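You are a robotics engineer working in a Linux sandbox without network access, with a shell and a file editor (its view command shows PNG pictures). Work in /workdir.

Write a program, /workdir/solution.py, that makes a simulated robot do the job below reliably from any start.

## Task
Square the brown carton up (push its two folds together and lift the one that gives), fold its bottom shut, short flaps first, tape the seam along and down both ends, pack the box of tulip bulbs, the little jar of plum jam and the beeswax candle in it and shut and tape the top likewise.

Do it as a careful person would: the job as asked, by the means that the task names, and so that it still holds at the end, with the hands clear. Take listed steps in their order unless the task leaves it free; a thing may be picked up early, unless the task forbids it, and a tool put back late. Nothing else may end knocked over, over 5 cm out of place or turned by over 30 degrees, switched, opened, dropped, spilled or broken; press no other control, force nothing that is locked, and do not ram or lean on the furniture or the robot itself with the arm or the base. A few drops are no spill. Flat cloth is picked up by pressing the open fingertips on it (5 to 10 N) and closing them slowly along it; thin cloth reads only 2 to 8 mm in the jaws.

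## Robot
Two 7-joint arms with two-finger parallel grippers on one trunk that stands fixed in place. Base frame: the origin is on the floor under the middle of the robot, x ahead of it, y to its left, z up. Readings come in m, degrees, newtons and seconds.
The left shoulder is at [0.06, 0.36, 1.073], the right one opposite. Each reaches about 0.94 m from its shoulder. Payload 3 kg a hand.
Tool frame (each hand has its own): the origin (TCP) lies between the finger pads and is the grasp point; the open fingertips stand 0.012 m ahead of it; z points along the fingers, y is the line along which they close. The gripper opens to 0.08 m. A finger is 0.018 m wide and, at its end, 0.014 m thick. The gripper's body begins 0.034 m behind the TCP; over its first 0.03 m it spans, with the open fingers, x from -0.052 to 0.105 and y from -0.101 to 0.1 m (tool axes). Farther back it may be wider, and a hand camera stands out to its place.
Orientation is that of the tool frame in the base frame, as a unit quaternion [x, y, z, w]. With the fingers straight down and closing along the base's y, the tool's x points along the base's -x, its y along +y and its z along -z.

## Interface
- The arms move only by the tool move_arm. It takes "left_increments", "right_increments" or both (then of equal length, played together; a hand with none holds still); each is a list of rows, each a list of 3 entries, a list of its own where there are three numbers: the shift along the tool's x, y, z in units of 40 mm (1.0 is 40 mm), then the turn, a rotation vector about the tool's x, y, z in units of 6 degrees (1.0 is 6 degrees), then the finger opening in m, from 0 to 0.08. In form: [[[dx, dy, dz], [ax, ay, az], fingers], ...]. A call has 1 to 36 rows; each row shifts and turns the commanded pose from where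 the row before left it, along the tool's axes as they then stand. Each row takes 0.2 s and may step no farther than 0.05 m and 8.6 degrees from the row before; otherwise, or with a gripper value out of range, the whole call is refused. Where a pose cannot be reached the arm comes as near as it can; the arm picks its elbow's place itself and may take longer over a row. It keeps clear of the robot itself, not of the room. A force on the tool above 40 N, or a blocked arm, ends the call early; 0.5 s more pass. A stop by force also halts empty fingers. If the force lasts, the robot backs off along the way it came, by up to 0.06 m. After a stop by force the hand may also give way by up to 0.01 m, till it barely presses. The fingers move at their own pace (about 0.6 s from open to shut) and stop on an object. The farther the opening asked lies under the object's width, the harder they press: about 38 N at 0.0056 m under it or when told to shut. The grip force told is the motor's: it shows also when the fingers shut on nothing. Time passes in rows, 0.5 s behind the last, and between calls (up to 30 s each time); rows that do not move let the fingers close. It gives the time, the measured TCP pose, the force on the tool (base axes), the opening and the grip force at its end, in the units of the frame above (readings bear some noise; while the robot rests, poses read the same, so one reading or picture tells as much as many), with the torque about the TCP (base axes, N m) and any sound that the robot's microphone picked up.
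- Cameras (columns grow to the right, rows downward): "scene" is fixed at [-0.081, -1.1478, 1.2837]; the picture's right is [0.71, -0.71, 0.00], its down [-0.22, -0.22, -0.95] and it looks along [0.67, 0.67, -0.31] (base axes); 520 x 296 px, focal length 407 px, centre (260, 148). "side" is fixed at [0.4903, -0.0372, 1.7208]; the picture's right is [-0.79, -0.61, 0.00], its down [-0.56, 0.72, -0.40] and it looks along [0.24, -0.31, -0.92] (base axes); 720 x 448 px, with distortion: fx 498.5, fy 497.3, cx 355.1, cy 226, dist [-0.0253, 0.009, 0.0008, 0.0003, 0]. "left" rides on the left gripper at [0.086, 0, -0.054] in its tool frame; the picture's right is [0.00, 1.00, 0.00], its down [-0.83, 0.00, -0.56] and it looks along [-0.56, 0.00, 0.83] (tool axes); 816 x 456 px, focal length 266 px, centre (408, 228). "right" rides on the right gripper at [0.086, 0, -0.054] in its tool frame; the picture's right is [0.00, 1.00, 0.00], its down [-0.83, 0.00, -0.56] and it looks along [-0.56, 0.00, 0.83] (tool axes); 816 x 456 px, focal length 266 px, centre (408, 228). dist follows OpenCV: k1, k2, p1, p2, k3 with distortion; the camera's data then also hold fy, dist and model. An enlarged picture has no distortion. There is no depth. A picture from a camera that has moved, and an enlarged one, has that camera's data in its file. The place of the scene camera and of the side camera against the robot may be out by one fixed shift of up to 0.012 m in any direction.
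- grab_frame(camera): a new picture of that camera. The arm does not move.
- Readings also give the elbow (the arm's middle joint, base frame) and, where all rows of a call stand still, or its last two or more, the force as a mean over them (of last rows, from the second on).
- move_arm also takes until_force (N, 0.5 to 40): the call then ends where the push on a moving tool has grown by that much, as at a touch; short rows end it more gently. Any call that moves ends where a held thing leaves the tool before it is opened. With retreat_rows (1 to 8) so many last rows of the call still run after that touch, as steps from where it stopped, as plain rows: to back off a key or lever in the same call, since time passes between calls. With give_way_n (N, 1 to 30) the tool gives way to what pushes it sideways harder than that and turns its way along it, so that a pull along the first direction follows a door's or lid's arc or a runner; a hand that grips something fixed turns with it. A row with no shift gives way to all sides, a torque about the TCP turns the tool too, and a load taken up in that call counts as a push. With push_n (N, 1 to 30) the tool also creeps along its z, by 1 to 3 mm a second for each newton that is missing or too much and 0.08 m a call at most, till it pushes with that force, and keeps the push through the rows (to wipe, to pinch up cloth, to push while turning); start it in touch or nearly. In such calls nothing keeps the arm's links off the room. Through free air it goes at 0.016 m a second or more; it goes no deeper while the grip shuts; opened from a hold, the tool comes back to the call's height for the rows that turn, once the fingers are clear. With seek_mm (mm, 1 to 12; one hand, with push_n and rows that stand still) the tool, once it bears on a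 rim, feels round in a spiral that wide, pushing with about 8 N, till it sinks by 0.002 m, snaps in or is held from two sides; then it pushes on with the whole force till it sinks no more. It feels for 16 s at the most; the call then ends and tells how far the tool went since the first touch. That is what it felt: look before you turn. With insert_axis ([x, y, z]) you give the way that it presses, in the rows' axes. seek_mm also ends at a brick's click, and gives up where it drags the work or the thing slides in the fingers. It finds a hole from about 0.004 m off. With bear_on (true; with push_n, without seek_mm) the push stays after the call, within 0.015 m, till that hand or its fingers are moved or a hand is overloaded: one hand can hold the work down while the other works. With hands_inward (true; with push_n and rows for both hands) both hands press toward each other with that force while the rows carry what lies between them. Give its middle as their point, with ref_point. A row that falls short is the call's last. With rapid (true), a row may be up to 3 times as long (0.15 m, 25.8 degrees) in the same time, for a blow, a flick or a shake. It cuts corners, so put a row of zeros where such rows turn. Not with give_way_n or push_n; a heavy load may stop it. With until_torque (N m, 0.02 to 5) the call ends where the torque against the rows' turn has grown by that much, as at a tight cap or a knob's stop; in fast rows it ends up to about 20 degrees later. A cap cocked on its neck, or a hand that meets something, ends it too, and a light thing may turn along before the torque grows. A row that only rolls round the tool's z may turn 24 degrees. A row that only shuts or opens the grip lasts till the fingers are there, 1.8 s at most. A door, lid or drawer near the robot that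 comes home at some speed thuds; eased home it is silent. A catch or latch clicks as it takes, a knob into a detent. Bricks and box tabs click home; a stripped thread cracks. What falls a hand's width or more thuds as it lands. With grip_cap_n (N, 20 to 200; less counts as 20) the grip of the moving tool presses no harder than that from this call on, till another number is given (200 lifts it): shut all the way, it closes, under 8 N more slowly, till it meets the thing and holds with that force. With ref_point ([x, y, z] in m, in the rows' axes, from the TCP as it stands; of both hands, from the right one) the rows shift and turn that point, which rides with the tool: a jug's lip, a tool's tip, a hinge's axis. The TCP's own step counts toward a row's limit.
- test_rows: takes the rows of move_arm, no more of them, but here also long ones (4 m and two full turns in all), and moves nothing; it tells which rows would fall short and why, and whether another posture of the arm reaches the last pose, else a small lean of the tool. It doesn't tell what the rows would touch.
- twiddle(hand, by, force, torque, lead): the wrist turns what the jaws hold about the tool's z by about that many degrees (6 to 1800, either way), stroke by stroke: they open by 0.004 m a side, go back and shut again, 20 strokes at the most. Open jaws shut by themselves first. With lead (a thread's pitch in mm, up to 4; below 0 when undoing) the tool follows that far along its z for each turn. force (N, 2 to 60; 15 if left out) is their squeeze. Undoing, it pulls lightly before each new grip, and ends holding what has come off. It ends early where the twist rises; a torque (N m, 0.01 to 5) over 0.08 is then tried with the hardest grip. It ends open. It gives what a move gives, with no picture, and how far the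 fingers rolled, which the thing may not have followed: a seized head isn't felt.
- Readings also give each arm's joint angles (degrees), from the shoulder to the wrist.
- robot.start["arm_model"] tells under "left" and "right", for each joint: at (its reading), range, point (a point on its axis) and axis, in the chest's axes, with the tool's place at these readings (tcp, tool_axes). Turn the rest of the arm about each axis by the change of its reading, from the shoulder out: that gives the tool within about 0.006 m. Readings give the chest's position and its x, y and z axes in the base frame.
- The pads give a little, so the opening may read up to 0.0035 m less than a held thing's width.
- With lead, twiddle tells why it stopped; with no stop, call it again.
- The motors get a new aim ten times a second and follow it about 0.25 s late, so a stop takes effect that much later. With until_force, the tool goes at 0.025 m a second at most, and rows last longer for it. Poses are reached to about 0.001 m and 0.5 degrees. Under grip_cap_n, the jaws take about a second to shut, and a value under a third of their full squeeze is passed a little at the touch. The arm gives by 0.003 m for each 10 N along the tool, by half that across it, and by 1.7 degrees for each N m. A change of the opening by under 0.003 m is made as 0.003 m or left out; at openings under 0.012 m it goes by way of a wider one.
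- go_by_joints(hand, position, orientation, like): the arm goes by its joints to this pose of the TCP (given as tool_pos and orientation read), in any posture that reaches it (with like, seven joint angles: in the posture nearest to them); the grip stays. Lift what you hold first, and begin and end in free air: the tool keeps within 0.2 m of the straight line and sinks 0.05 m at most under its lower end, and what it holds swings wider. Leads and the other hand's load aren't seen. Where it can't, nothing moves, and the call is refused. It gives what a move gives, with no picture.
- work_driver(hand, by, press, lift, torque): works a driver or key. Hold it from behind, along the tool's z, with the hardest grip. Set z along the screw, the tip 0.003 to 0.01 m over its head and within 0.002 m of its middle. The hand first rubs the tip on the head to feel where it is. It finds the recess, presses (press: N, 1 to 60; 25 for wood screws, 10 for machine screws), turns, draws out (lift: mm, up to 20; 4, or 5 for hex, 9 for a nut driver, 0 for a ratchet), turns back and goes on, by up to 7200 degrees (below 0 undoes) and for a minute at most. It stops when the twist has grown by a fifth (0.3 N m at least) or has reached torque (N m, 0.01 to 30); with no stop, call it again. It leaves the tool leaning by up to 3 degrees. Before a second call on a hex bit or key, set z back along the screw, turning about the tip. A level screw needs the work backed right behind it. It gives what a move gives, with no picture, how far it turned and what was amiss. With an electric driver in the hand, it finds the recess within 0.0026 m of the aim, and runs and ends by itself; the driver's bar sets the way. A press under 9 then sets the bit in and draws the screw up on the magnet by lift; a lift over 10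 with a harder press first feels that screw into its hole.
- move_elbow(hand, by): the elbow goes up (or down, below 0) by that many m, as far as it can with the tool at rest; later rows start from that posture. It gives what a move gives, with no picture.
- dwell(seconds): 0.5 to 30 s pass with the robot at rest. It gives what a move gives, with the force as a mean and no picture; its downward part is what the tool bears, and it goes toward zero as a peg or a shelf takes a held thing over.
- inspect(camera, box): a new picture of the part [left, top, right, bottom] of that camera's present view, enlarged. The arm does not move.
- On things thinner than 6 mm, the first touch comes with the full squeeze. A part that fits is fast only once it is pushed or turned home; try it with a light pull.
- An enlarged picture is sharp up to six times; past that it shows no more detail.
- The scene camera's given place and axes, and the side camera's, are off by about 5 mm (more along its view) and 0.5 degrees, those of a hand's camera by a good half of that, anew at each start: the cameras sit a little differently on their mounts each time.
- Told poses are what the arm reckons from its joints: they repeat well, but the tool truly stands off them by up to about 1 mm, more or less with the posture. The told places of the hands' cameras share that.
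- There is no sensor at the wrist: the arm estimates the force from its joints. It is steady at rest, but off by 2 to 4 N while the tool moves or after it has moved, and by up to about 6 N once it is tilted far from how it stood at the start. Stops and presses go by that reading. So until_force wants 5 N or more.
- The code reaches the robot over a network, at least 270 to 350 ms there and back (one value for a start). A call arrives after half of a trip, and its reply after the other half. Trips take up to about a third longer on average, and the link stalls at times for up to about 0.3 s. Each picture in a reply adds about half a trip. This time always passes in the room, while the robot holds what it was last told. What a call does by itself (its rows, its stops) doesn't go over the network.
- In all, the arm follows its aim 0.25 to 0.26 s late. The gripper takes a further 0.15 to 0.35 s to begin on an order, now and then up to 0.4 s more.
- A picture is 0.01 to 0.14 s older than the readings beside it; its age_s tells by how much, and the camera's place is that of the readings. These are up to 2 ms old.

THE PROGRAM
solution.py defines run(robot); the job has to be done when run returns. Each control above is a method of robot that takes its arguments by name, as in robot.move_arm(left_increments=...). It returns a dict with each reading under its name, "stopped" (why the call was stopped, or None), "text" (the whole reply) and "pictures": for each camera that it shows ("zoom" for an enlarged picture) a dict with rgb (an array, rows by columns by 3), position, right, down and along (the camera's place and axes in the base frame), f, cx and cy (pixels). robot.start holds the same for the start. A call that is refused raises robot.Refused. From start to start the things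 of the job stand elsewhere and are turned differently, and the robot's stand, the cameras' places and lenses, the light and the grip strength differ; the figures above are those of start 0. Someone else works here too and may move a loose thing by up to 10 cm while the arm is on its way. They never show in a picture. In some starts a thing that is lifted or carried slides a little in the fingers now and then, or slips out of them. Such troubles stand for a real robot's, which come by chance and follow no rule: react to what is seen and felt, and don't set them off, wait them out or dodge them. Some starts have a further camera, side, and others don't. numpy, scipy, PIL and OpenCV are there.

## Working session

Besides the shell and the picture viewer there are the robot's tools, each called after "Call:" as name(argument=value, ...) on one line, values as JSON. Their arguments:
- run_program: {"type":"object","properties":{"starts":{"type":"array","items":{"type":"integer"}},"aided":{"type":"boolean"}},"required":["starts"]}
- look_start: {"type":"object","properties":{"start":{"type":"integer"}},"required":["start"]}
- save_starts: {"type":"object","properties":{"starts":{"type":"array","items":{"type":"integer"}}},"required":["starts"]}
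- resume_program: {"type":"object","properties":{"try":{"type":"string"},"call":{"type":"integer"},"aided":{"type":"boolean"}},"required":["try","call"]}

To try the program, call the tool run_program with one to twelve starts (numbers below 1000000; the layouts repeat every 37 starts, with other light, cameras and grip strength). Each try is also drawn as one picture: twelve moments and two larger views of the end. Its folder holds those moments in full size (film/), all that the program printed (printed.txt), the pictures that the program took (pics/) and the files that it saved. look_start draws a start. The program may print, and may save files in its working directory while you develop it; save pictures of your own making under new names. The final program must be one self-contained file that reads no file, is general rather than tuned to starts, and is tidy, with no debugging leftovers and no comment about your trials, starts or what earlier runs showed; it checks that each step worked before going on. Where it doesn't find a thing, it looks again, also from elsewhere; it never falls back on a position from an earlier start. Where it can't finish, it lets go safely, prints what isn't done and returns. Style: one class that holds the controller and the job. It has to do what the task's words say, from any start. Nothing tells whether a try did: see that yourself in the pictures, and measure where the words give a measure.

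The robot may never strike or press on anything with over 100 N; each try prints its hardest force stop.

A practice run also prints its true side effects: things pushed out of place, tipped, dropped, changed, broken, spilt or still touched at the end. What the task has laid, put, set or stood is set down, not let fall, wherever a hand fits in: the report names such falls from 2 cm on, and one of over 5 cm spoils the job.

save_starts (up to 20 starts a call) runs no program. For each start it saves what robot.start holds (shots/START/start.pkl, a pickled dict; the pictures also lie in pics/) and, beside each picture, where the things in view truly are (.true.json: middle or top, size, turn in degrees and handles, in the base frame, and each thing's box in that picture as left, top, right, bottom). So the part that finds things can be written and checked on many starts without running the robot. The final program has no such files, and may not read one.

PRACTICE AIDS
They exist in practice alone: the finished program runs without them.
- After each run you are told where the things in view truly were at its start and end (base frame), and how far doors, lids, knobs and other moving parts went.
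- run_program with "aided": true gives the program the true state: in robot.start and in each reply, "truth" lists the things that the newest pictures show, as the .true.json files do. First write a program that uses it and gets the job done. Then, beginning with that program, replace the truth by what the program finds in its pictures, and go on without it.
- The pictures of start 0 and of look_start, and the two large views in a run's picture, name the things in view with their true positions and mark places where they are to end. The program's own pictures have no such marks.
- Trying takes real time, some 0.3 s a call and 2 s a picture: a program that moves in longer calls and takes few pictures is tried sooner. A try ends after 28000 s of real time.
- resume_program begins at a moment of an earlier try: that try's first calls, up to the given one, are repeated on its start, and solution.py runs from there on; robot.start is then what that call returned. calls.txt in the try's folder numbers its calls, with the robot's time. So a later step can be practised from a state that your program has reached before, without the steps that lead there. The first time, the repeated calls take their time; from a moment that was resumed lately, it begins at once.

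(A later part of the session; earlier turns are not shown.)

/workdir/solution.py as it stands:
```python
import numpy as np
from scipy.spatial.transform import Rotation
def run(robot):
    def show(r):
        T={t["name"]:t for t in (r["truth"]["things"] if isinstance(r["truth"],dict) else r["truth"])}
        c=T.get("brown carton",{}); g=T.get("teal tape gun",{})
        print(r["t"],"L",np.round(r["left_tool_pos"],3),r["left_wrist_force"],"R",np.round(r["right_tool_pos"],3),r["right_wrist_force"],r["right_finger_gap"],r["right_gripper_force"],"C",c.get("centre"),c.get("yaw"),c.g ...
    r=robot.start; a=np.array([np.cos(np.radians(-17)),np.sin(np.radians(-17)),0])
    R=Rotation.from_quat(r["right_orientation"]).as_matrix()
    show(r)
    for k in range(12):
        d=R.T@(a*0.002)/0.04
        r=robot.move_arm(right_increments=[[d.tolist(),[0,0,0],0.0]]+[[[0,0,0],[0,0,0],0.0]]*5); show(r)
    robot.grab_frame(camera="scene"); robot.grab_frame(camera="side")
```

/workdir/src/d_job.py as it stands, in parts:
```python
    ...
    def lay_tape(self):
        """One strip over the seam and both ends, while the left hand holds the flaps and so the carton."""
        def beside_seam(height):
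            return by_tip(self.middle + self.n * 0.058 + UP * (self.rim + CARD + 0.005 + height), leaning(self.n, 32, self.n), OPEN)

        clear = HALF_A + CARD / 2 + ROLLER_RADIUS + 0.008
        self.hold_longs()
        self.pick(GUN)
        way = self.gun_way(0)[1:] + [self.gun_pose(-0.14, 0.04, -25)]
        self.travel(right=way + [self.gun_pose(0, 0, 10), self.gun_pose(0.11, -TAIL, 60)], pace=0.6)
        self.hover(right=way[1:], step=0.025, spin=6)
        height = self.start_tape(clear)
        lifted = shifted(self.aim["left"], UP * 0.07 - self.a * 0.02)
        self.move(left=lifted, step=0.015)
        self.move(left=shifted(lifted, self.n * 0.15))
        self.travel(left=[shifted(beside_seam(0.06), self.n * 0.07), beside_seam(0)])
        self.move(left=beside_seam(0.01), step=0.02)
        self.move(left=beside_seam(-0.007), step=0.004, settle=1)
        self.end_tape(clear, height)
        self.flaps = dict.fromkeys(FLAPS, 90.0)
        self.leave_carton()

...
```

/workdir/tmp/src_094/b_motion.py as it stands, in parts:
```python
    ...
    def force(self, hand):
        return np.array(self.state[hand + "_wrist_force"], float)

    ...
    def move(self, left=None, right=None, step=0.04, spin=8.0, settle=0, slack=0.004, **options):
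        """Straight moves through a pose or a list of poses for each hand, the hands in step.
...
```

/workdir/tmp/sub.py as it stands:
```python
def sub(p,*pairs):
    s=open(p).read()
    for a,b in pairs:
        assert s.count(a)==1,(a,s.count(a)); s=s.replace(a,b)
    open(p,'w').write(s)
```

View /workdir/tmp/v.png

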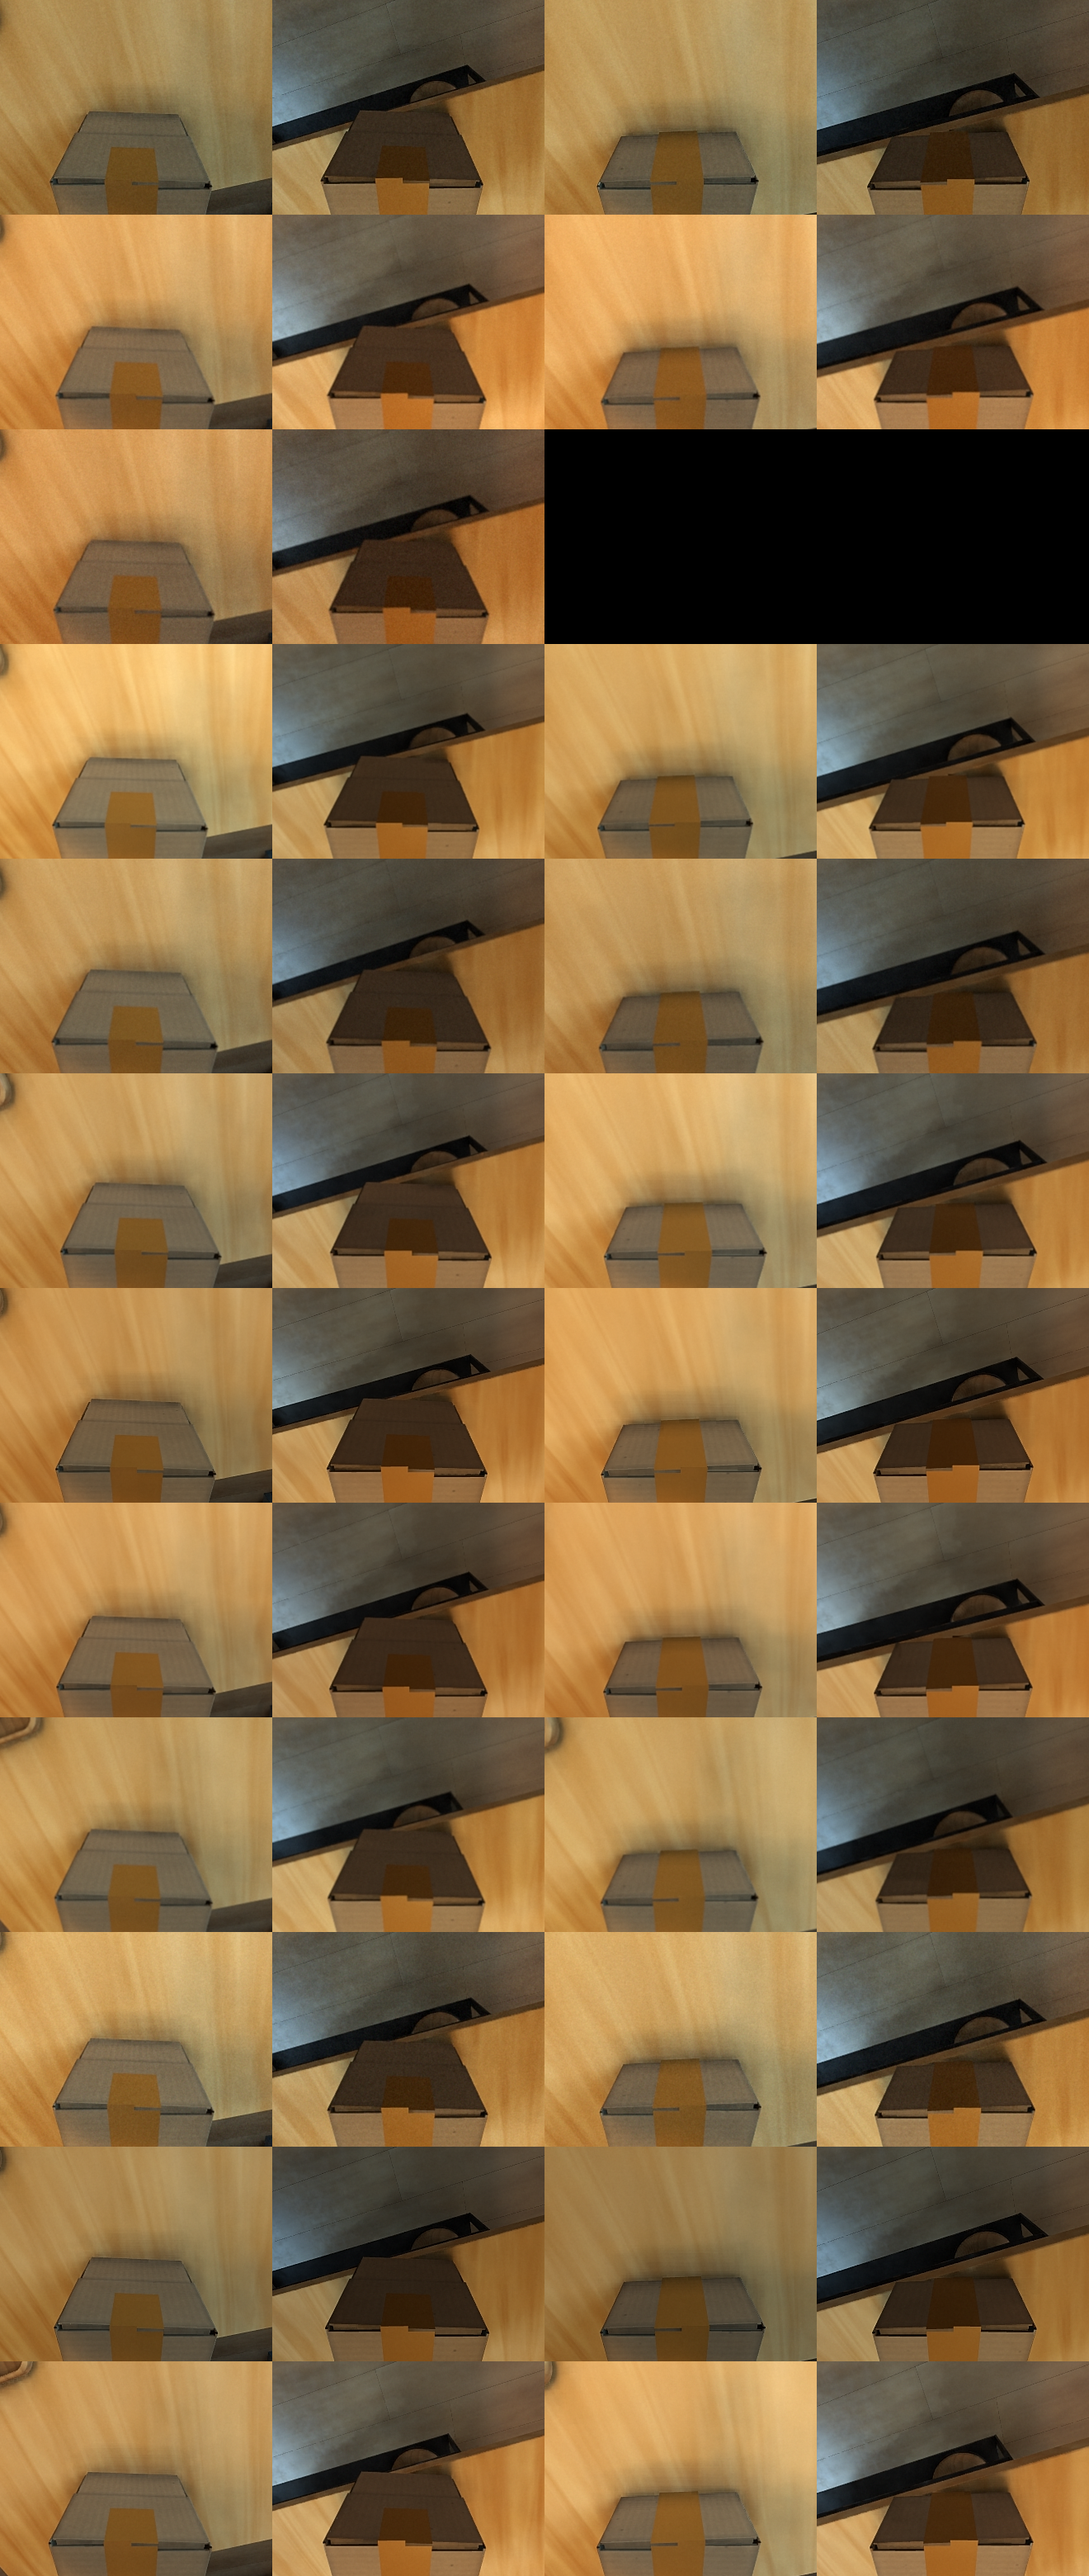

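```bash
cd /workdir && cat > tmp/p.py <<'E'
exec(open('tmp/sub.py').read())
sub('src/d_job.py',("""        self.move(left=beside_seam(-0.007), step=0.004, settle=1)
""","""        for depth in (0.007, 0.009, 0.011):     # firmly, or the roller would push the carton away
            self.move(left=beside_seam(-depth), step=0.004, settle=3)
            if self.force("left")[2] > 14:
                break
"""))
E
python3 tmp/p.py; grep -h "lay_tape" runs/091_start3[3-6]/log.txt | grep -v "pick\|roll\|hold_longs\|travel\|leave" | cut -c1-260 | head -30; cat build.py
```

```text
#143 t381 tape>lay_tape |R p(857 -216 1122) F(-0 0 -4) g22.0 HELD(-28 17 11)h(61 0 -18)t91 G27 T(-0.26 0.30 -0.22) >> (602 -208 889) y-17.0 t90 w87 b[90 90 90 90]
#163 t424 tape>lay_tape |L p(542 -111 1016) F(-1 -1 -2) g38.6 HELD(-28 18 11)h(60 0 -17)t91 G27 T(0.02 0.38 0.15) >> (602 -208 889) y-17.0 t90 w87 b[90 90 90 90]
#164 t426 tape>lay_tape |L p(588 31 1017) F(-1 -0 0) g38.6 HELD(-28 17 11)h(61 0 -17)t91 G28 T(0.13 0.23 0.15) >> (602 -208 889) y-17.0 t90 w87 b[90 90 90 90]
#166 t432 tape>lay_tape |L p(646 -77 965) F(2 -1 -1) g79.8 HELD(-28 17 11)h(60 0 -17)t90 G27 T(-0.00 0.24 0.26) >> (602 -208 889) y-17.0 t90 w87 b[90 90 90 90]
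#167 t434 tape>lay_tape |L p(645 -77 954) F(-2 1 10) g79.8 HELD(-28 17 11)h(61 0 -17)t90 G28 T(-0.00 0.28 0.20) >> (602 -208 889) y-17.0 t90 w87 b[90 90 90 90]
#363 t930 tape>lay_tape |R p(863 -190 1051) F(3 0 -5) g22.0 HELD(-28 17 10)h(61 -0 -20)t90 G28 T(0.11 0.25 -0.22) >> (613 -197 820) y165.0 t90 w87 t[90 90 90 90]
#384 t974 tape>lay_tape |L p(544 -104 948) F(-1 -4 -2) g38.6 HELD(-29 17 9)h(60 -0 -19)t90 G26 T(-0.20 0.51 0.11) >> (613 -197 820) y165.0 t90 w87 t[90 90 90 90]
#385 t976 tape>lay_tape |L p(583 41 948) F(-2 -2 0) g38.6 HELD(-29 18 10)h(60 1 -18)t90 G27 T(-0.08 0.31 0.11) >> (613 -197 820) y165.0 t90 w87 t[90 90 90 90]
#387 t982 tape>lay_tape |L p(644 -65 896) F(-2 -0 -1) g80.0 HELD(-29 17 9)h(60 0 -19)t90 G27 T(-0.04 0.36 0.12) >> (613 -197 820) y165.0 t90 w87 t[90 90 90 90]
#388 t984 tape>lay_tape |L p(644 -65 885) F(-4 2 12) g79.8 HELD(-29 17 9)h(60 0 -19)t90 G27 T(-0.05 0.34 0.08) >> (613 -197 820) y165.0 t90 w87 t[90 90 90 90]
#136 t376 tape>lay_tape |R p(858 -212 1122) F(-1 -0 -3) g22.0 HELD(-28 18 10)h(61 -0 -19)t91 G41 T(-0.20 -0.03 0.18) >> (603 -208 889) y-17.0 t90 w87 b[90 90 90 90]
#154 t415 tape>lay_tape |L p(546 -109 1017) F(-0 -0 -0) g38.4 HELD(-28 17 10)h(61 0 -19)t90 G41 T(-0.34 0.02 0.13) >> (603 -207 889) y-17.0 t90 w87 b[90 90 90 90]
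#155 t417 tape>lay_tape |L p(592 34 1017) F(-2 -2 0) g38.4 HELD(-28 17 10)h(61 0 -19)t90 G41 T(-0.19 -0.09 0.34) >> (603 -207 889) y-17.0 t90 w87 b[90 90 90 90]
#157 t423 tape>lay_tape |L p(648 -76 965) F(-1 1 -1) g79.8 HELD(-28 18 10)h(61 0 -19)t90 G41 T(0.12 -0.15 0.40) >> (603 -207 889) y-17.0 t90 w87 b[90 90 90 90]
#158 t425 tape>lay_tape |L p(648 -76 953) F(-2 1 10) g80.2 HELD(-28 17 10)h(61 -0 -19)t90 G41 T(0.01 -0.18 0.41) >> (603 -207 889) y-17.0 t90 w87 b[90 90 90 90]
#338 t885 tape>lay_tape |R p(861 -202 1053) F(-2 0 -5) g22.0 HELD(-28 17 10)h(61 -0 -18)t91 G41 T(-0.12 0.09 0.16) >> (612 -202 820) y163.0 t90 w87 t[90 90 90 90]
#357 t924 tape>lay_tape |L p(547 -106 947) F(-2 0 -1) g38.4 HELD(-28 17 11)h(61 0 -19)t90 G41 T(-0.11 -0.12 0.35) >> (611 -202 820) y163.0 t90 w87 t[90 90 90 90]
#358 t925 tape>lay_tape |L p(590 36 947) F(-1 -1 0) g38.4 HELD(-29 18 10)h(61 0 -18)t91 G40 T(-0.06 -0.16 0.35) >> (611 -202 820) y163.0 t90 w87 t[90 90 90 90]
#360 t931 tape>lay_tape |L p(648 -70 896) F(-2 1 2) g80.2 HELD(-28 17 10)h(61 1 -19)t91 G41 T(-0.13 -0.17 0.37) >> (611 -202 820) y163.0 t90 w87 t[90 90 90 90]
#361 t934 tape>lay_tape |L p(649 -70 884) F(-3 3 11) g80.2 HELD(-28 17 10)h(61 -0 -19)t91 G41 T(-0.04 -0.12 0.46) >> (611 -202 820) y163.0 t90 w87 t[90 90 90 90]
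#143 t375 tape>lay_tape |R p(857 -211 1122) F(-2 -4 -4) g22.1 HELD(-27 17 12)h(62 -1 -17)t90 G29 T(0.35 -0.01 0.17) >> (603 -209 889) y-17.0 t90 w87 b[90 90 90 90]
#161 t413 tape>lay_tape |L p(545 -112 1016) F(-1 -0 -2) g38.4 HELD(-27 17 12)h(62 0 -17)t90 G29 T(0.74 0.05 0.25) >> (603 -209 889) y-17.0 t90 w87 b[90 90 90 90]
#162 t415 tape>lay_tape |L p(591 31 1018) F(-0 1 -3) g38.4 HELD(-27 16 12)h(62 1 -17)t90 G28 T(0.67 0.25 0.34) >> (603 -209 889) y-17.0 t90 w87 b[90 90 90 90]
#164 t422 tape>lay_tape |L p(646 -77 965) F(-2 -0 -2) g79.9 HELD(-27 16 12)h(62 1 -17)t90 G29 T(0.70 0.07 0.37) >> (603 -209 889) y-17.0 t90 w87 b[90 90 90 90]
#165 t424 tape>lay_tape |L p(647 -77 954) F(-2 0 8) g79.9 HELD(-27 17 12)h(62 1 -17)t90 G29 T(0.66 0.05 0.33) >> (603 -209 889) y-17.0 t90 w87 b[90 90 90 90]
#347 t876 tape>lay_tape |R p(860 -189 1053) F(-1 -1 -4) g22.1 HELD(-27 17 12)h(62 -1 -17)t90 G29 T(0.37 0.25 0.19) >> (612 -197 820) y165.0 t90 w87 t[90 90 90 90]
#368 t917 tape>lay_tape |L p(541 -104 947) F(0 1 -3) g38.4 HELD(-27 17 12)h(62 0 -17)t90 G29 T(0.55 0.31 0.31) >> (612 -197 820) y165.0 t90 w87 t[90 90 90 90]
#369 t918 tape>lay_tape |L p(579 41 947) F(-0 0 -2) g38.4 HELD(-27 17 12)h(62 0 -17)t90 G29 T(0.61 0.22 0.28) >> (612 -197 820) y165.0 t90 w87 t[90 90 90 90]
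#371 t924 tape>lay_tape |L p(642 -64 896) F(-1 1 -2) g79.9 HELD(-27 17 11)h(62 -0 -17)t90 G29 T(0.63 0.26 0.24) >> (612 -197 820) y165.0 t90 w87 t[90 90 90 90]
#372 t926 tape>lay_tape |L p(642 -65 885) F(-4 3 10) g79.9 HELD(-27 17 11)h(62 -0 -17)t90 G29 T(0.66 0.27 0.20) >> (612 -197 820) y165.0 t90 w87 t[90 90 90 90]
import sys,glob,argparse
p=argparse.ArgumentParser(); p.add_argument('--resume'); p.add_argument('--stage',type=int); p.add_argument('--last',type=int,default=99); p.add_argument('--first',type=int); p.add_argument('--final',action='store_true')
a=p.parse_args()
src=''.join(open(f).read() for f in sorted(glob.glob('src/[a-y]_*.py')) if not (a.final and 'y_' in f))
if not a.final:
    saved=''
    if a.resume:
        d=glob.glob('runs/%s*'%a.resume)[0]; n,saved=open('%s/stage%d.txt'%(d,a.stage)).read().split(); print('resume',d.split('/')[1],'call',n)
    src+='\nSAVED=%r\nLAST=%d\nFIRST=%r\n'%(saved,a.last,a.first)+open('src/z_dev.py').read()
else:
    src=''.join(l for l in src.splitlines(True) if 'self.fits = ' not in l).replace('(*values, roll), edges, tint))','(*values, roll)))')+'\n\ndef run(robot):\n    CartonPacker(robot).work()\n'
open('solution.py','w').write(src); compile(src,'solution.py','exec')
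```

```bash
cd /workdir && python3 build.py
```

```text
(no output)
```

Call:
run_program(starts=[104,102,105,100,101,103], aided=true)

```text
start 104: the program ran to its end; ended at 1091 s after 414 calls; force stops 0; side effects: none; picture: runs/100_start104/film.png
truly, at the start (base frame, m): brown carton middle [0.722, -0.238, 0.772], turned -68.0 degrees; box of tulip bulbs middle [0.608, -0.013, 0.791], turned -90.0 degrees; brown carton inside top [0.683, -0.254, 0.843], turned -68.0 degrees; little jar of plum jam middle [0.663, -0.524, 0.804], turned -77.0 degrees; beeswax candle middle [0.708, -0.06, 0.797], turned -105.0 degrees; brown carton left bottom flap middle [0.636, -0.241, 0.778], turned to 0.0 degrees (shut 90.0, open 0.0); brown carton back bottom flap middle [0.697, -0.4, 0.781], turned to 0.0 degrees (shut 90.0, open 0.0); brown carton front bottom flap middle [0.644, -0.27, 0.772], turned to 0.0 degrees (shut 90.0, open 0.0); brown carton left wall middle [0.71, -0.211, 0.778], turned to 2.0 degrees (shut 90.0, open 0.0); brown carton right bottom flap middle [0.712, -0.426, 0.774], turned to -0.0 degrees (shut 90.0, open 0.0)
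truly, at the end (base frame, m): brown carton middle [0.617, -0.203, 0.82], turned 162.0 degrees; box of tulip bulbs middle [0.681, -0.142, 0.798], turned -79.0 degrees; brown carton inside top [0.639, -0.134, 0.778], turned 162.0 degrees; little jar of plum jam middle [0.591, -0.081, 0.811], turned 98.0 degrees; beeswax candle middle [0.585, -0.148, 0.804], turned -129.0 degrees; brown carton front top flap middle [0.628, -0.169, 0.868], turned to 90.2 degrees (shut 90.0, open 0.0); teal tape gun middle [0.72, -0.674, 0.799], turned 6.0 degrees; brown carton left top flap middle [0.698, -0.155, 0.864], turned to 89.9 degrees (shut 90.0, open 0.0); brown carton right top flap middle [0.573, -0.112, 0.864], turned to 89.9 degrees (shut 90.0, open 0.0)
truly, parts that move: brown carton left bottom flap turns from 90 (shut) to 0 (open) degrees: 0 at the start, 0 to 133.8 on the way, 89.7 at the end; brown carton back bottom flap turns from 90 (shut) to 0 (open) degrees: 0 at the start, -3.5 to 90.3 on the way, 90 at the end; brown carton front bottom flap turns from 90 (shut) to 0 (open) degrees: 0 at the start, -0.4 to 90.5 on the way, 90 at the end; brown carton left wall turns from 90 (shut) to 0 (open) degrees: 2 at the start, 2 to 135 on the way, 87.3 at the end; brown carton right bottom flap turns from 90 (shut) to 0 (open) degrees: -0 at the start, -0 to 129.1 on the way, 89.7 at the end; brown carton back wall turns from 90 (shut) to 0 (open) degrees: 178 at the start, 45 to 178 on the way, 92.7 at the end; brown carton left top flap turns from 90 (shut) to 0 (open) degrees: 0 at the start, -107.9 to 102.7 on the way, 89.9 at the end; brown carton front top flap turns from 90 (shut) to 0 (open) degrees: 0 at the start, -113 to 90.4 on the way, 90.2 at the end

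start 102: the program ran to its end; ended at 1057 s after 402 calls; force stops 0; side effects: none; picture: runs/100_start102/film.png
truly, at the start (base frame, m): brown carton middle [0.742, -0.219, 0.772], turned -99.0 degrees; box of tulip bulbs middle [0.62, -0.03, 0.791], turned -90.0 degrees; brown carton inside top [0.7, -0.212, 0.843], turned -99.0 degrees; little jar of plum jam middle [0.69, -0.545, 0.804], turned -90.0 degrees; beeswax candle middle [0.73, -0.05, 0.797], turned -90.0 degrees; brown carton right bottom flap middle [0.635, -0.373, 0.774], turned to -0.0 degrees (shut 90.0, open 0.0); brown carton back bottom flap middle [0.636, -0.343, 0.781], turned to 0.0 degrees (shut 90.0, open 0.0); brown carton back wall middle [0.719, -0.357, 0.781], turned to 178.0 degrees (shut 90.0, open 0.0); brown carton left bottom flap middle [0.668, -0.176, 0.778], turned to 0.0 degrees (shut 90.0, open 0.0); brown carton front bottom flap middle [0.659, -0.205, 0.772], turned to 0.0 degrees (shut 90.0, open 0.0); brown carton back top flap middle [0.802, -0.37, 0.781], turned to 0.0 degrees (shut 90.0, open 0.0); arm rest board middle [0.635, -0.475, 0.66], turned 180.0 degrees; brown carton left wall middle [0.747, -0.189, 0.778], turned to 2.0 degrees (shut 90.0, open 0.0)
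truly, at the end (base frame, m): brown carton middle [0.617, -0.201, 0.82], turned 163.0 degrees; box of tulip bulbs middle [0.679, -0.14, 0.798], turned -77.0 degrees; brown carton inside top [0.638, -0.132, 0.778], turned 163.0 degrees; little jar of plum jam middle [0.587, -0.085, 0.811], turned 50.0 degrees; beeswax candle middle [0.585, -0.147, 0.804], turned -173.0 degrees; brown carton front top flap middle [0.628, -0.166, 0.868], turned to 90.2 degrees (shut 90.0, open 0.0); teal tape gun middle [0.73, -0.676, 0.799], turned 0.0 degrees; brown carton left top flap middle [0.698, -0.151, 0.864], turned to 89.9 degrees (shut 90.0, open 0.0); brown carton right top flap middle [0.572, -0.11, 0.864], turned to 89.9 degrees (shut 90.0, open 0.0)
truly, parts that move: brown carton right bottom flap turns from 90 (shut) to 0 (open) degrees: -0 at the start, -0 to 130.1 on the way, 89.7 at the end; brown carton back bottom flap turns from 90 (shut) to 0 (open) degrees: 0 at the start, -2.6 to 90.3 on the way, 90 at the end; brown carton back wall turns from 90 (shut) to 0 (open) degrees: 178 at the start, 45 to 178 on the way, 92.7 at the end; brown carton left bottom flap turns from 90 (shut) to 0 (open) degrees: 0 at the start, 0 to 134.1 on the way, 89.7 at the end; brown carton front bottom flap turns from 90 (shut) to 0 (open) degrees: 0 at the start, -0.4 to 90.5 on the way, 90 at the end; brown carton back top flap turns from 90 (shut) to 0 (open) degrees: 0 at the start, -112 to 90.3 on the way, 90.2 at the end; brown carton left wall turns from 90 (shut) to 0 (open) degrees: 2 at the start, 2 to 135 on the way, 87.3 at the end; brown carton right wall turns from 90 (shut) to 0 (open) degrees: 2 at the start, 2 to 135 on the way, 87.3 at the end

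start 105: the program ran to its end; ended at 1830 s after 642 calls; force stops 0; side effects: none; picture: runs/100_start105/film.png
truly, at the start (base frame, m): box of tulip bulbs middle [0.617, 0.006, 0.791], turned 38.0 degrees; brown carton inside top [0.687, -0.212, 0.843], turned -126.0 degrees; little jar of plum jam middle [0.719, -0.53, 0.804], turned -93.0 degrees; beeswax candle middle [0.716, -0.043, 0.797], turned -112.0 degrees; brown carton right bottom flap middle [0.556, -0.327, 0.774], turned to -0.0 degrees (shut 90.0, open 0.0); brown carton left bottom flap middle [0.674, -0.165, 0.778], turned to 0.0 degrees (shut 90.0, open 0.0); brown carton back bottom flap middle [0.571, -0.3, 0.781], turned to 0.0 degrees (shut 90.0, open 0.0); brown carton front bottom flap middle [0.653, -0.187, 0.772], turned to 0.0 degrees (shut 90.0, open 0.0); brown carton right wall middle [0.62, -0.374, 0.774], turned to 2.0 degrees (shut 90.0, open 0.0); brown carton back wall middle [0.638, -0.35, 0.781], turned to 178.0 degrees (shut 90.0, open 0.0); brown carton left wall middle [0.738, -0.212, 0.778], turned to 2.0 degrees (shut 90.0, open 0.0)
truly, at the end (base frame, m): brown carton middle [0.615, -0.204, 0.82], turned 162.0 degrees; box of tulip bulbs middle [0.681, -0.141, 0.798], turned 102.0 degrees; brown carton inside top [0.637, -0.135, 0.778], turned 162.0 degrees; little jar of plum jam middle [0.59, -0.086, 0.811], turned 46.0 degrees; beeswax candle middle [0.585, -0.149, 0.804], turned -130.0 degrees; brown carton front top flap middle [0.626, -0.17, 0.868], turned to 90.2 degrees (shut 90.0, open 0.0); brown carton left top flap middle [0.697, -0.156, 0.864], turned to 89.9 degrees (shut 90.0, open 0.0); brown carton right top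 flap middle [0.572, -0.113, 0.864], turned to 89.9 degrees (shut 90.0, open 0.0)
truly, parts that move: brown carton right bottom flap turns from 90 (shut) to 0 (open) degrees: -0 at the start, -0 to 129.3 on the way, 89.7 at the end; brown carton left bottom flap turns from 90 (shut) to 0 (open) degrees: 0 at the start, 0 to 131.4 on the way, 89.7 at the end; brown carton back bottom flap turns from 90 (shut) to 0 (open) degrees: 0 at the start, -3.7 to 90.3 on the way, 90 at the end; brown carton front bottom flap turns from 90 (shut) to 0 (open) degrees: 0 at the start, -0.2 to 90.4 on the way, 90 at the end; brown carton right wall turns from 90 (shut) to 0 (open) degrees: 2 at the start, 2 to 135 on the way, 87.9 at the end; brown carton back wall turns from 90 (shut) to 0 (open) degrees: 178 at the start, 45 to 178 on the way, 92.1 at the end; brown carton left wall turns from 90 (shut) to 0 (open) degrees: 2 at the start, 2 to 135 on the way, 87.9 at the end; brown carton right top flap turns from 90 (shut) to 0 (open) degrees: -0 at the start, -110 to 99.5 on the way, 89.9 at the end
Trying to tape the top: stopped in row 21 (right hand): the held thing left the tool; the commanded pose is now the measured one
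Trying to tape the top: the fingers have lost their hold
Trying to tape the top: stopped in row 28 (right hand): the held thing left the tool; the commanded pose is now the measured one
Trying to tape the top: the roller did not meet the carton

start 100: the program ran to its end; ended at 1334 s after 477 calls; force stops 2, the hardest at 40 N; side effects: none; picture: runs/100_start100/film.png
truly, at the start (base frame, m): brown carton middle [0.64, -0.315, 0.772], turned -2.0 degrees; box of tulip bulbs middle [0.632, -0.01, 0.791], turned 91.0 degrees; brown carton inside top [0.638, -0.357, 0.843], turned -2.0 degrees; little jar of plum jam middle [0.68, -0.536, 0.804], turned -79.0 degrees; beeswax candle middle [0.73, -0.073, 0.797], turned -80.0 degrees; brown carton left bottom flap middle [0.606, -0.394, 0.778], turned to 0.0 degrees (shut 90.0, open 0.0); brown carton front bottom flap middle [0.636, -0.399, 0.772], turned to 0.0 degrees (shut 90.0, open 0.0); brown carton left wall middle [0.609, -0.314, 0.778], turned to 2.0 degrees (shut 90.0, open 0.0); brown carton left top flap middle [0.613, -0.234, 0.778], turned to 0.0 degrees (shut 90.0, open 0.0); brown carton front top flap middle [0.643, -0.232, 0.772], turned to 0.0 degrees (shut 90.0, open 0.0)
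truly, at the end (base frame, m): brown carton middle [0.614, -0.196, 0.82], turned 165.0 degrees; box of tulip bulbs middle [0.675, -0.135, 0.798], turned 104.0 degrees; brown carton inside top [0.632, -0.127, 0.778], turned 165.0 degrees; little jar of plum jam middle [0.582, -0.082, 0.811], turned 96.0 degrees; beeswax candle middle [0.582, -0.143, 0.804], turned -103.0 degrees; brown carton front top flap middle [0.623, -0.162, 0.868], turned to 90.2 degrees (shut 90.0, open 0.0); teal tape gun middle [0.745, -0.679, 0.799], turned 5.0 degrees; brown carton left top flap middle [0.693, -0.144, 0.864], turned to 89.9 degrees (shut 90.0, open 0.0); brown carton right top flap middle [0.566, -0.108, 0.864], turned to 89.9 degrees (shut 90.0, open 0.0)
truly, parts that move: brown carton left bottom flap turns from 90 (shut) to 0 (open) degrees: 0 at the start, 0 to 134.6 on the way, 89.7 at the end; brown carton front bottom flap turns from 90 (shut) to 0 (open) degrees: 0 at the start, 0 to 90.4 on the way, 90 at the end; brown carton left wall turns from 90 (shut) to 0 (open) degrees: 2 at the start, 2 to 135 on the way, 87.3 at the end; brown carton left top flap turns from 90 (shut) to 0 (open) degrees: 0 at the start, -108.6 to 101.8 on the way, 89.9 at the end; brown carton front top flap turns from 90 (shut) to 0 (open) degrees: 0 at the start, -112.6 to 90.4 on the way, 90.2 at the end; brown carton back bottom flap turns from 90 (shut) to 0 (open) degrees: 0 at the start, -3.2 to 90.3 on the way, 90 at the end; brown carton right bottom flap turns from 90 (shut) to 0 (open) degrees: -0 at the start, -0.1 to 130.6 on the way, 89.7 at the end; brown carton back wall turns from 90 (shut) to 0 (open) degrees: 178 at the start, 45 to 178 on the way, 92.7 at the end
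Trying to square the carton up: stopped in row 17 (right hand): the force on the tool passed its limit at 40 N (the readings are from after the stop); the commanded pose is now the measured one
Trying to square the carton up: stopped in row 12 (right hand): the force on the tool passed its limit at 40 N (the readings are from after the stop); the commanded pose is now the measured one
Trying to pack the jar of plum jam: stopped in row 5 (right hand): the held thing left the tool; the commanded pose is now the measured one

start 101: the program ran to its end; ended at 1052 s after 400 calls; force stops 0; side effects: none; picture: runs/100_start101/film.png
truly, at the start (base frame, m): brown carton middle [0.707, -0.248, 0.772], turned -74.0 degrees; box of tulip bulbs middle [0.606, -0.055, 0.791], turned 58.0 degrees; brown carton inside top [0.667, -0.26, 0.843], turned -74.0 degrees; little jar of plum jam middle [0.68, -0.533, 0.804], turned -74.0 degrees; beeswax candle middle [0.702, -0.03, 0.797], turned -68.0 degrees; brown carton front bottom flap middle [0.627, -0.271, 0.772], turned to 0.0 degrees (shut 90.0, open 0.0); brown carton left bottom flap middle [0.622, -0.241, 0.778], turned to 0.0 degrees (shut 90.0, open 0.0); brown carton back bottom flap middle [0.666, -0.406, 0.781], turned to 0.0 degrees (shut 90.0, open 0.0); brown carton right bottom flap middle [0.678, -0.433, 0.774], turned to -0.0 degrees (shut 90.0, open 0.0)
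truly, at the end (base frame, m): brown carton middle [0.616, -0.201, 0.82], turned 163.0 degrees; box of tulip bulbs middle [0.679, -0.14, 0.798], turned 103.0 degrees; brown carton inside top [0.637, -0.132, 0.778], turned 163.0 degrees; little jar of plum jam middle [0.587, -0.085, 0.811], turned 95.0 degrees; beeswax candle middle [0.583, -0.147, 0.804], turned 88.0 degrees; brown carton front top flap middle [0.626, -0.166, 0.868], turned to 90.3 degrees (shut 90.0, open 0.0); brown carton left top flap middle [0.697, -0.151, 0.864], turned to 89.9 degrees (shut 90.0, open 0.0); brown carton right top flap middle [0.57, -0.111, 0.864], turned to 89.9 degrees (shut 90.0, open 0.0)
truly, parts that move: brown carton front bottom flap turns from 90 (shut) to 0 (open) degrees: 0 at the start, 0 to 90.5 on the way, 90 at the end; brown carton left bottom flap turns from 90 (shut) to 0 (open) degrees: 0 at the start, 0 to 135.2 on the way, 89.7 at the end; brown carton back bottom flap turns from 90 (shut) to 0 (open) degrees: 0 at the start, -3.5 to 90.3 on the way, 90 at the end; brown carton right bottom flap turns from 90 (shut) to 0 (open) degrees: -0 at the start, -0 to 130.1 on the way, 89.7 at the end; brown carton back wall turns from 90 (shut) to 0 (open) degrees: 178 at the start, 45 to 178 on the way, 92.8 at the end; brown carton right wall turns from 90 (shut) to 0 (open) degrees: 2 at the start, 2 to 135 on the way, 87.2 at the end; brown carton left wall turns from 90 (shut) to 0 (open) degrees: 2 at the start, 2 to 135 on the way, 87.2 at the end; brown carton left top flap turns from 90 (shut) to 0 (open) degrees: 0 at the start, -109.3 to 104 on the way, 89.9 at the end

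start 103: the program ran to its end; ended at 1130 s after 433 calls; force stops 0; side effects: none; picture: runs/100_start103/film.png
truly, at the start (base frame, m): box of tulip bulbs middle [0.595, -0.001, 0.791], turned -97.0 degrees; brown carton inside top [0.668, -0.207, 0.843], turned -116.0 degrees; little jar of plum jam middle [0.717, -0.534, 0.804], turned -73.0 degrees; beeswax candle middle [0.746, -0.066, 0.797], turned -97.0 degrees; brown carton right bottom flap middle [0.559, -0.343, 0.774], turned to -0.0 degrees (shut 90.0, open 0.0); brown carton back bottom flap middle [0.569, -0.315, 0.781], turned to 0.0 degrees (shut 90.0, open 0.0); brown carton right wall middle [0.631, -0.379, 0.774], turned to 2.0 degrees (shut 90.0, open 0.0); brown carton back wall middle [0.644, -0.352, 0.781], turned to 178.0 degrees (shut 90.0, open 0.0); brown carton back top flap middle [0.72, -0.389, 0.781], turned to 0.0 degrees (shut 90.0, open 0.0); brown carton front bottom flap middle [0.631, -0.189, 0.772], turned to 0.0 degrees (shut 90.0, open 0.0); brown carton left bottom flap middle [0.647, -0.164, 0.778], turned to 0.0 degrees (shut 90.0, open 0.0); arm rest board middle [0.635, -0.475, 0.66], turned 180.0 degrees; brown carton left wall middle [0.719, -0.199, 0.778], turned to 2.0 degrees (shut 90.0, open 0.0); brown carton front top flap middle [0.781, -0.263, 0.772], turned to 0.0 degrees (shut 90.0, open 0.0)
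truly, at the end (base frame, m): brown carton middle [0.617, -0.196, 0.82], turned 163.0 degrees; box of tulip bulbs middle [0.68, -0.136, 0.798], turned -78.0 degrees; brown carton inside top [0.638, -0.127, 0.778], turned 163.0 degrees; little jar of plum jam middle [0.59, -0.081, 0.811], turned 66.0 degrees; beeswax candle middle [0.585, -0.142, 0.804], turned -121.0 degrees; brown carton front top flap middle [0.627, -0.162, 0.868], turned to 90.2 degrees (shut 90.0, open 0.0); brown carton left top flap middle [0.698, -0.148, 0.864], turned to 89.9 degrees (shut 90.0, open 0.0); brown carton right top flap middle [0.572, -0.105, 0.864], turned to 89.9 degrees (shut 90.0, open 0.0)
truly, parts that move: brown carton right bottom flap turns from 90 (shut) to 0 (open) degrees: -0 at the start, -0 to 132.5 on the way, 89.7 at the end; brown carton back bottom flap turns from 90 (shut) to 0 (open) degrees: 0 at the start, -3.8 to 90.3 on the way, 90 at the end; brown carton right wall turns from 90 (shut) to 0 (open) degrees: 2 at the start, 2 to 135 on the way, 87.4 at the end; brown carton back wall turns from 90 (shut) to 0 (open) degrees: 178 at the start, 45 to 178 on the way, 92.6 at the end; brown carton back top flap turns from 90 (shut) to 0 (open) degrees: 0 at the start, -111 to 90.3 on the way, 90.2 at the end; brown carton front bottom flap turns from 90 (shut) to 0 (open) degrees: 0 at the start, -0.3 to 90.4 on the way, 90 at the end; brown carton left bottom flap turns from 90 (shut) to 0 (open) degrees: 0 at the start, 0 to 128.8 on the way, 89.7 at the end; brown carton left wall turns from 90 (shut) to 0 (open) degrees: 2 at the start, 2 to 135 on the way, 87.4 at the end
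Trying to tape the top: stopped in row 5 (right hand): the held thing left the tool; the commanded pose is now the measured one
```

```bash
cd /workdir && cat lc; cat fl; grep -n "square_up" runs/100_start100/log.txt | cut -c1-250 | head -90
```

```text
#!/bin/bash
# lc [run-glob|-] [from-regex] [max lines] [width]: compact log
cd /workdir; if [ -z "$1" ] || [ "$1" = "-" ]; then ds=$(ls -d runs/* | tail -1); else ds=$(ls -d runs/$1); fi
for d in $ds; do echo $d $(date +%H:%M); sed -n "/${2:-.}/,\$p" $d/log.txt | grep -v '   err\| t-1 ' | sed 's/ >> .*//;s/approached as far as the arm can: //;s/ (1 is at the shoulder)//;s/h([-0-9 ]*)//;s/(right hand): the //;s/; the commanded pose.*TXT/ /;s/; the commanded pose[a-z ]*//;s/ cpu.*//;s/force on the tool changed by as much as was asked[a-z; ]*/touch /' | head -${3:-60} | cut -c1-${4:-170}; done
#!/bin/bash
# fl rundir-prefix [B] [max]: context of first failures
cd /workdir; for d in $(ls -d runs/$1*); do echo "== $d $(grep '^===' $d/log.txt | tail -1) G:$(grep -o ' G[0-9]* ' $d/log.txt | sort | uniq -c | sort -rn | head -1 | awk '{print $2}')"; grep -v '   err' $d/log.txt | sed 's/ >> .*//;s/approached as far as the arm can: //;s/ (1 is at the shoulder)//;s/h([-0-9 ]*)//;s/; the commanded pose is now th//' | grep -E -m${3:-3} -B${2:-1} 'FAILED|JUMP|MOVED|GOBY' | cut -c1-${4:-220}; done
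64:#35 t111 square_up>lay_flat |R p(709 -317 802) F(1 -0 2) g80.0 >> (640 -315 772) y-2.0 t0 w2 b[0 -0 0 0]
66:#36 t113 square_up>lay_flat |R p(710 -317 796) F(-7 1 22) g79.8 >> (640 -315 772) y-2.0 t0 w2 b[0 -0 0 0]
68:#37 t117 square_up>lay_flat |R p(677 -184 796) F(4 -6 17) g80.0 >> (608 -183 772) y-2.0 t0 w2 b[0 -0 0 0]
70:#38 t119 square_up>lay_flat |R p(674 -181 910) F(1 1 1) g80.0 >> (604 -181 772) y-2.0 t0 w2 b[0 -0 0 0]
83:#45 t134 square_up>lay_flat |L p(628 -81 801) F(1 0 -1) g29.6 |R p(722 -284 802) F(1 -0 -1) g29.8 >> (604 -181 772) y-2.0 t0 w2 b[0 -0 0 0]
86:#46 t136 square_up>lay_flat |L p(627 -81 794) F(-3 2 11) g29.4 |R p(722 -285 794) F(-5 2 17) g29.6 >> (605 -181 772) y-2.0 t0 w2 b[0 -0 0 1]
89:#47 t141 square_up>lay_flat |L p(723 -79 794) F(-3 4 10) g29.1 |R p(632 -284 794) F(7 -3 12) g29.4 >> (633 -128 772) y-51.0 t0 w2 b[0 -0 0 1]
92:#48 t143 square_up>lay_flat |L p(722 -78 911) F(-2 1 -1) g29.6 |R p(627 -283 912) F(-0 1 1) g29.8 >> (632 -127 772) y-51.0 t0 w2 b[0 -0 0 0]
103:#55 t156 square_up>lay_flat |L p(637 -68 801) F(-1 0 -1) g29.6 |R p(716 -295 802) F(-1 1 0) g29.8 >> (632 -127 772) y-51.0 t0 w2 b[0 -0 0 0]
106:#56 t158 square_up>lay_flat |L p(636 -68 792) F(-4 2 10) g29.4 |R p(717 -294 794) F(-3 -1 15) g29.9 >> (633 -127 772) y-51.0 t0 w2 b[0 -0 0 0]
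109:#57 t162 square_up>lay_flat |L p(716 -66 792) F(-1 0 8) g29.6 |R p(639 -294 794) F(5 -1 16) g29.1 >> (677 -110 772) y-89.0 t0 w2 b[0 -0 0 0]
112:#58 t164 square_up>lay_flat |L p(714 -67 911) F(-1 1 0) g29.6 |R p(634 -293 911) F(1 2 1) g29.8 >> (677 -110 772) y-89.0 t0 w2 b[0 -0 0 0]
122:#64 t175 square_up>push_folds |L p(677 19 795) F(0 1 -0) g0.0 |R p(679 -378 800) F(0 -0 1) g0.0 >> (677 -110 772) y-89.0 t0 w2 b[0 -0 0 0]
125:#65 t178 square_up>push_folds |L p(678 -0 783) F(-1 10 1) g0.0 |R p(678 -359 789) F(-0 -11 4) g0.0 >> (677 -109 772) y-90.0 t0 w2 b[0 -0 0 0]
128:#66 t182 square_up>push_folds |L p(679 -0 783) F(-2 23 3) g0.0 |R p(679 -354 822) F(1 -22 5) g0.0 >> (678 -110 772) y-90.0 t0 w16 b[0 -0 0 0]
131:#67 t189 square_up>push_folds |L p(677 8 785) F(-2 7 1) g0.0 |R p(679 -231 926) F(-2 -10 14) g0.0 >> (677 -109 776) y-89.0 t3 w87 b[0 -0 0 0]
134:#68 t192 square_up>push_folds |R p(678 -344 870) F(0 3 2) g0.0 >> (676 -111 772) y-90.0 t0 w33 b[0 -0 0 0]
140:#72 t201 square_up>bend_square |R p(675 -349 861) F(-2 1 3) g25.9 >> (676 -111 772) y-90.0 t0 w33 b[0 -0 0 0]
141:#73 t203 square_up>bend_square |R p(676 -330 855) F(-1 -1 3) g25.9 >> (676 -111 772) y-90.0 t0 w33 b[0 -0 0 0]
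143:#75 t206 square_up>bend_square |R p(676 -326 854) F(1 -6 4) g13.9 >> (676 -107 772) y-90.0 t0 w32 b[0 -0 0 0]
144:#76 t212 square_up>bend_square |R p(676 -248 911) F(0 0 4) g24.5 STOP row 17 (right hand): the force on the tool passed its limit at 40 N (the readin >> (676 -110 772) y-90.0 t0 w74 b[0 -0 0 0]
169:#88 t264 square_up>push_folds |L p(678 42 795) F(-1 -1 0) g0.0 |R p(674 -330 868) F(1 0 0) g0.0 >> (676 -85 772) y-90.0 t0 w33 b[-0 -0 0 0]
172:#89 t267 square_up>push_folds |L p(677 23 783) F(-2 10 1) g0.0 |R p(676 -310 861) F(0 -9 6) g0.0 >> (677 -87 772) y-90.0 t0 w37 b[-0 -0 0 0]
175:#90 t273 square_up>push_folds |L p(677 29 786) F(-3 2 0) g0.0 |R p(675 -206 920) F(2 -3 2) g0.0 >> (676 -100 774) y-91.0 t1 w91 b[-0 -0 0 0]
178:#91 t276 square_up>push_folds |R p(674 -321 872) F(1 2 1) g0.0 >> (676 -87 772) y-90.0 t0 w38 b[-0 -0 0 0]
184:#95 t285 square_up>bend_square |R p(674 -315 872) F(0 0 3) g25.9 >> (676 -87 772) y-90.0 t0 w38 b[-0 -0 0 0]
185:#96 t287 square_up>bend_square |R p(673 -297 865) F(-1 -2 3) g25.9 >> (676 -87 772) y-90.0 t0 w38 b[-0 -0 0 0]
187:#98 t290 square_up>bend_square |R p(674 -291 864) F(-1 -4 5) g16.3 >> (676 -82 772) y-90.0 t0 w38 b[-0 -0 0 0]
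188:#99 t294 square_up>bend_square |R p(676 -248 899) F(-4 -6 11) g22.4 STOP row 12 (right hand): the force on the tool passed its limit at 40 N (the readin >> (677 -83 772) y-90.0 t0 w62 b[-0 -0 0 0]
213:#111 t344 square_up>push_folds |L p(677 47 796) F(-2 1 0) g0.0 |R p(676 -317 880) F(2 2 2) g0.0 >> (677 -81 772) y-90.0 t0 w38 b[-0 -0 0 0]
216:#112 t347 square_up>push_folds |L p(679 26 783) F(0 5 -1) g0.0 |R p(676 -295 870) F(1 -3 4) g0.0 >> (678 -86 772) y-90.0 t0 w46 b[-0 -0 0 0]
219:#113 t352 square_up>push_folds |L p(679 35 786) F(-0 4 1) g0.0 |R p(676 -202 920) F(-0 -6 1) g0.0 >> (679 -92 775) y-90.0 t2 w89 b[-0 -0 0 0]
222:#114 t355 square_up>push_folds |R p(675 -316 872) F(0 1 3) g0.0 >> (678 -82 772) y-90.0 t0 w40 b[-0 -0 0 0]
228:#118 t364 square_up>bend_square |R p(678 -304 873) F(-0 -0 5) g25.9 >> (678 -82 772) y-90.0 t0 w40 b[-0 -0 0 0]
229:#119 t366 square_up>bend_square |R p(678 -285 867) F(-2 -2 2) g25.9 >> (678 -82 772) y-90.0 t0 w40 b[-0 -0 0 0]
231:#121 t369 square_up>bend_square |R p(678 -281 866) F(-2 -7 6) g18.2 >> (679 -78 772) y-90.0 t0 w40 b[-0 -0 0 0]
232:#122 t374 square_up>bend_square |R p(680 -212 912) F(-0 -5 11) g25.3 >> (680 -79 772) y-90.0 t0 w77 b[-0 -0 0 0]
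233:#123 t377 square_up>bend_square |L p(679 75 785) F(-0 3 -0) g0.0 |R p(681 -135 912) F(-1 -0 12) g25.4 >> (680 -77 773) y-90.0 t0 w109 b[-0 -0 0 0]
234:#124 t380 square_up>bend_square |L p(680 116 1036) F(-1 1 1) g0.0 STOP row 8 (right hand): the held thing left the tool; the commanded pose is now the >> (680 -76 772) y-90.0 t0 w109 b[-0 -0 0 0]
235:#125 t382 square_up>bend_square |L p(679 114 1036) F(-0 2 -0) g0.0 >> (680 -76 772) y-90.0 t0 w109 b[-0 -0 0 0]
236:#126 t384 square_up>bend_square |R p(680 -100 892) F(2 -0 7) g24.2 >> (679 -84 772) y-91.0 t0 w129 b[-0 -0 0 0]
238:#127 t386 square_up>bend_square |R p(680 -93 886) F(-0 -2 4) g24.2 >> (679 -84 772) y-91.0 t0 w133 b[-0 -0 0 0]
240:#128 t388 square_up>bend_square |R p(681 -86 883) F(-1 -2 8) g24.0 >> (680 -81 772) y-91.0 t0 w135 b[-0 -0 0 0]
242:#129 t390 square_up>bend_square |R p(682 -81 883) F(-1 -6 17) g24.2 >> (682 -76 772) y-91.0 t0 w135 b[-0 -0 0 0]
244:#130 t394 square_up>bend_square |R p(678 -244 918) F(-1 2 2) g24.0 >> (679 -85 772) y-91.0 t0 w90 b[-0 -0 0 0]
245:#131 t395 square_up>bend_square |R p(677 -304 1026) F(0 0 2) g24.0 >> (679 -85 772) y-91.0 t0 w90 b[-0 -0 0 0]
```

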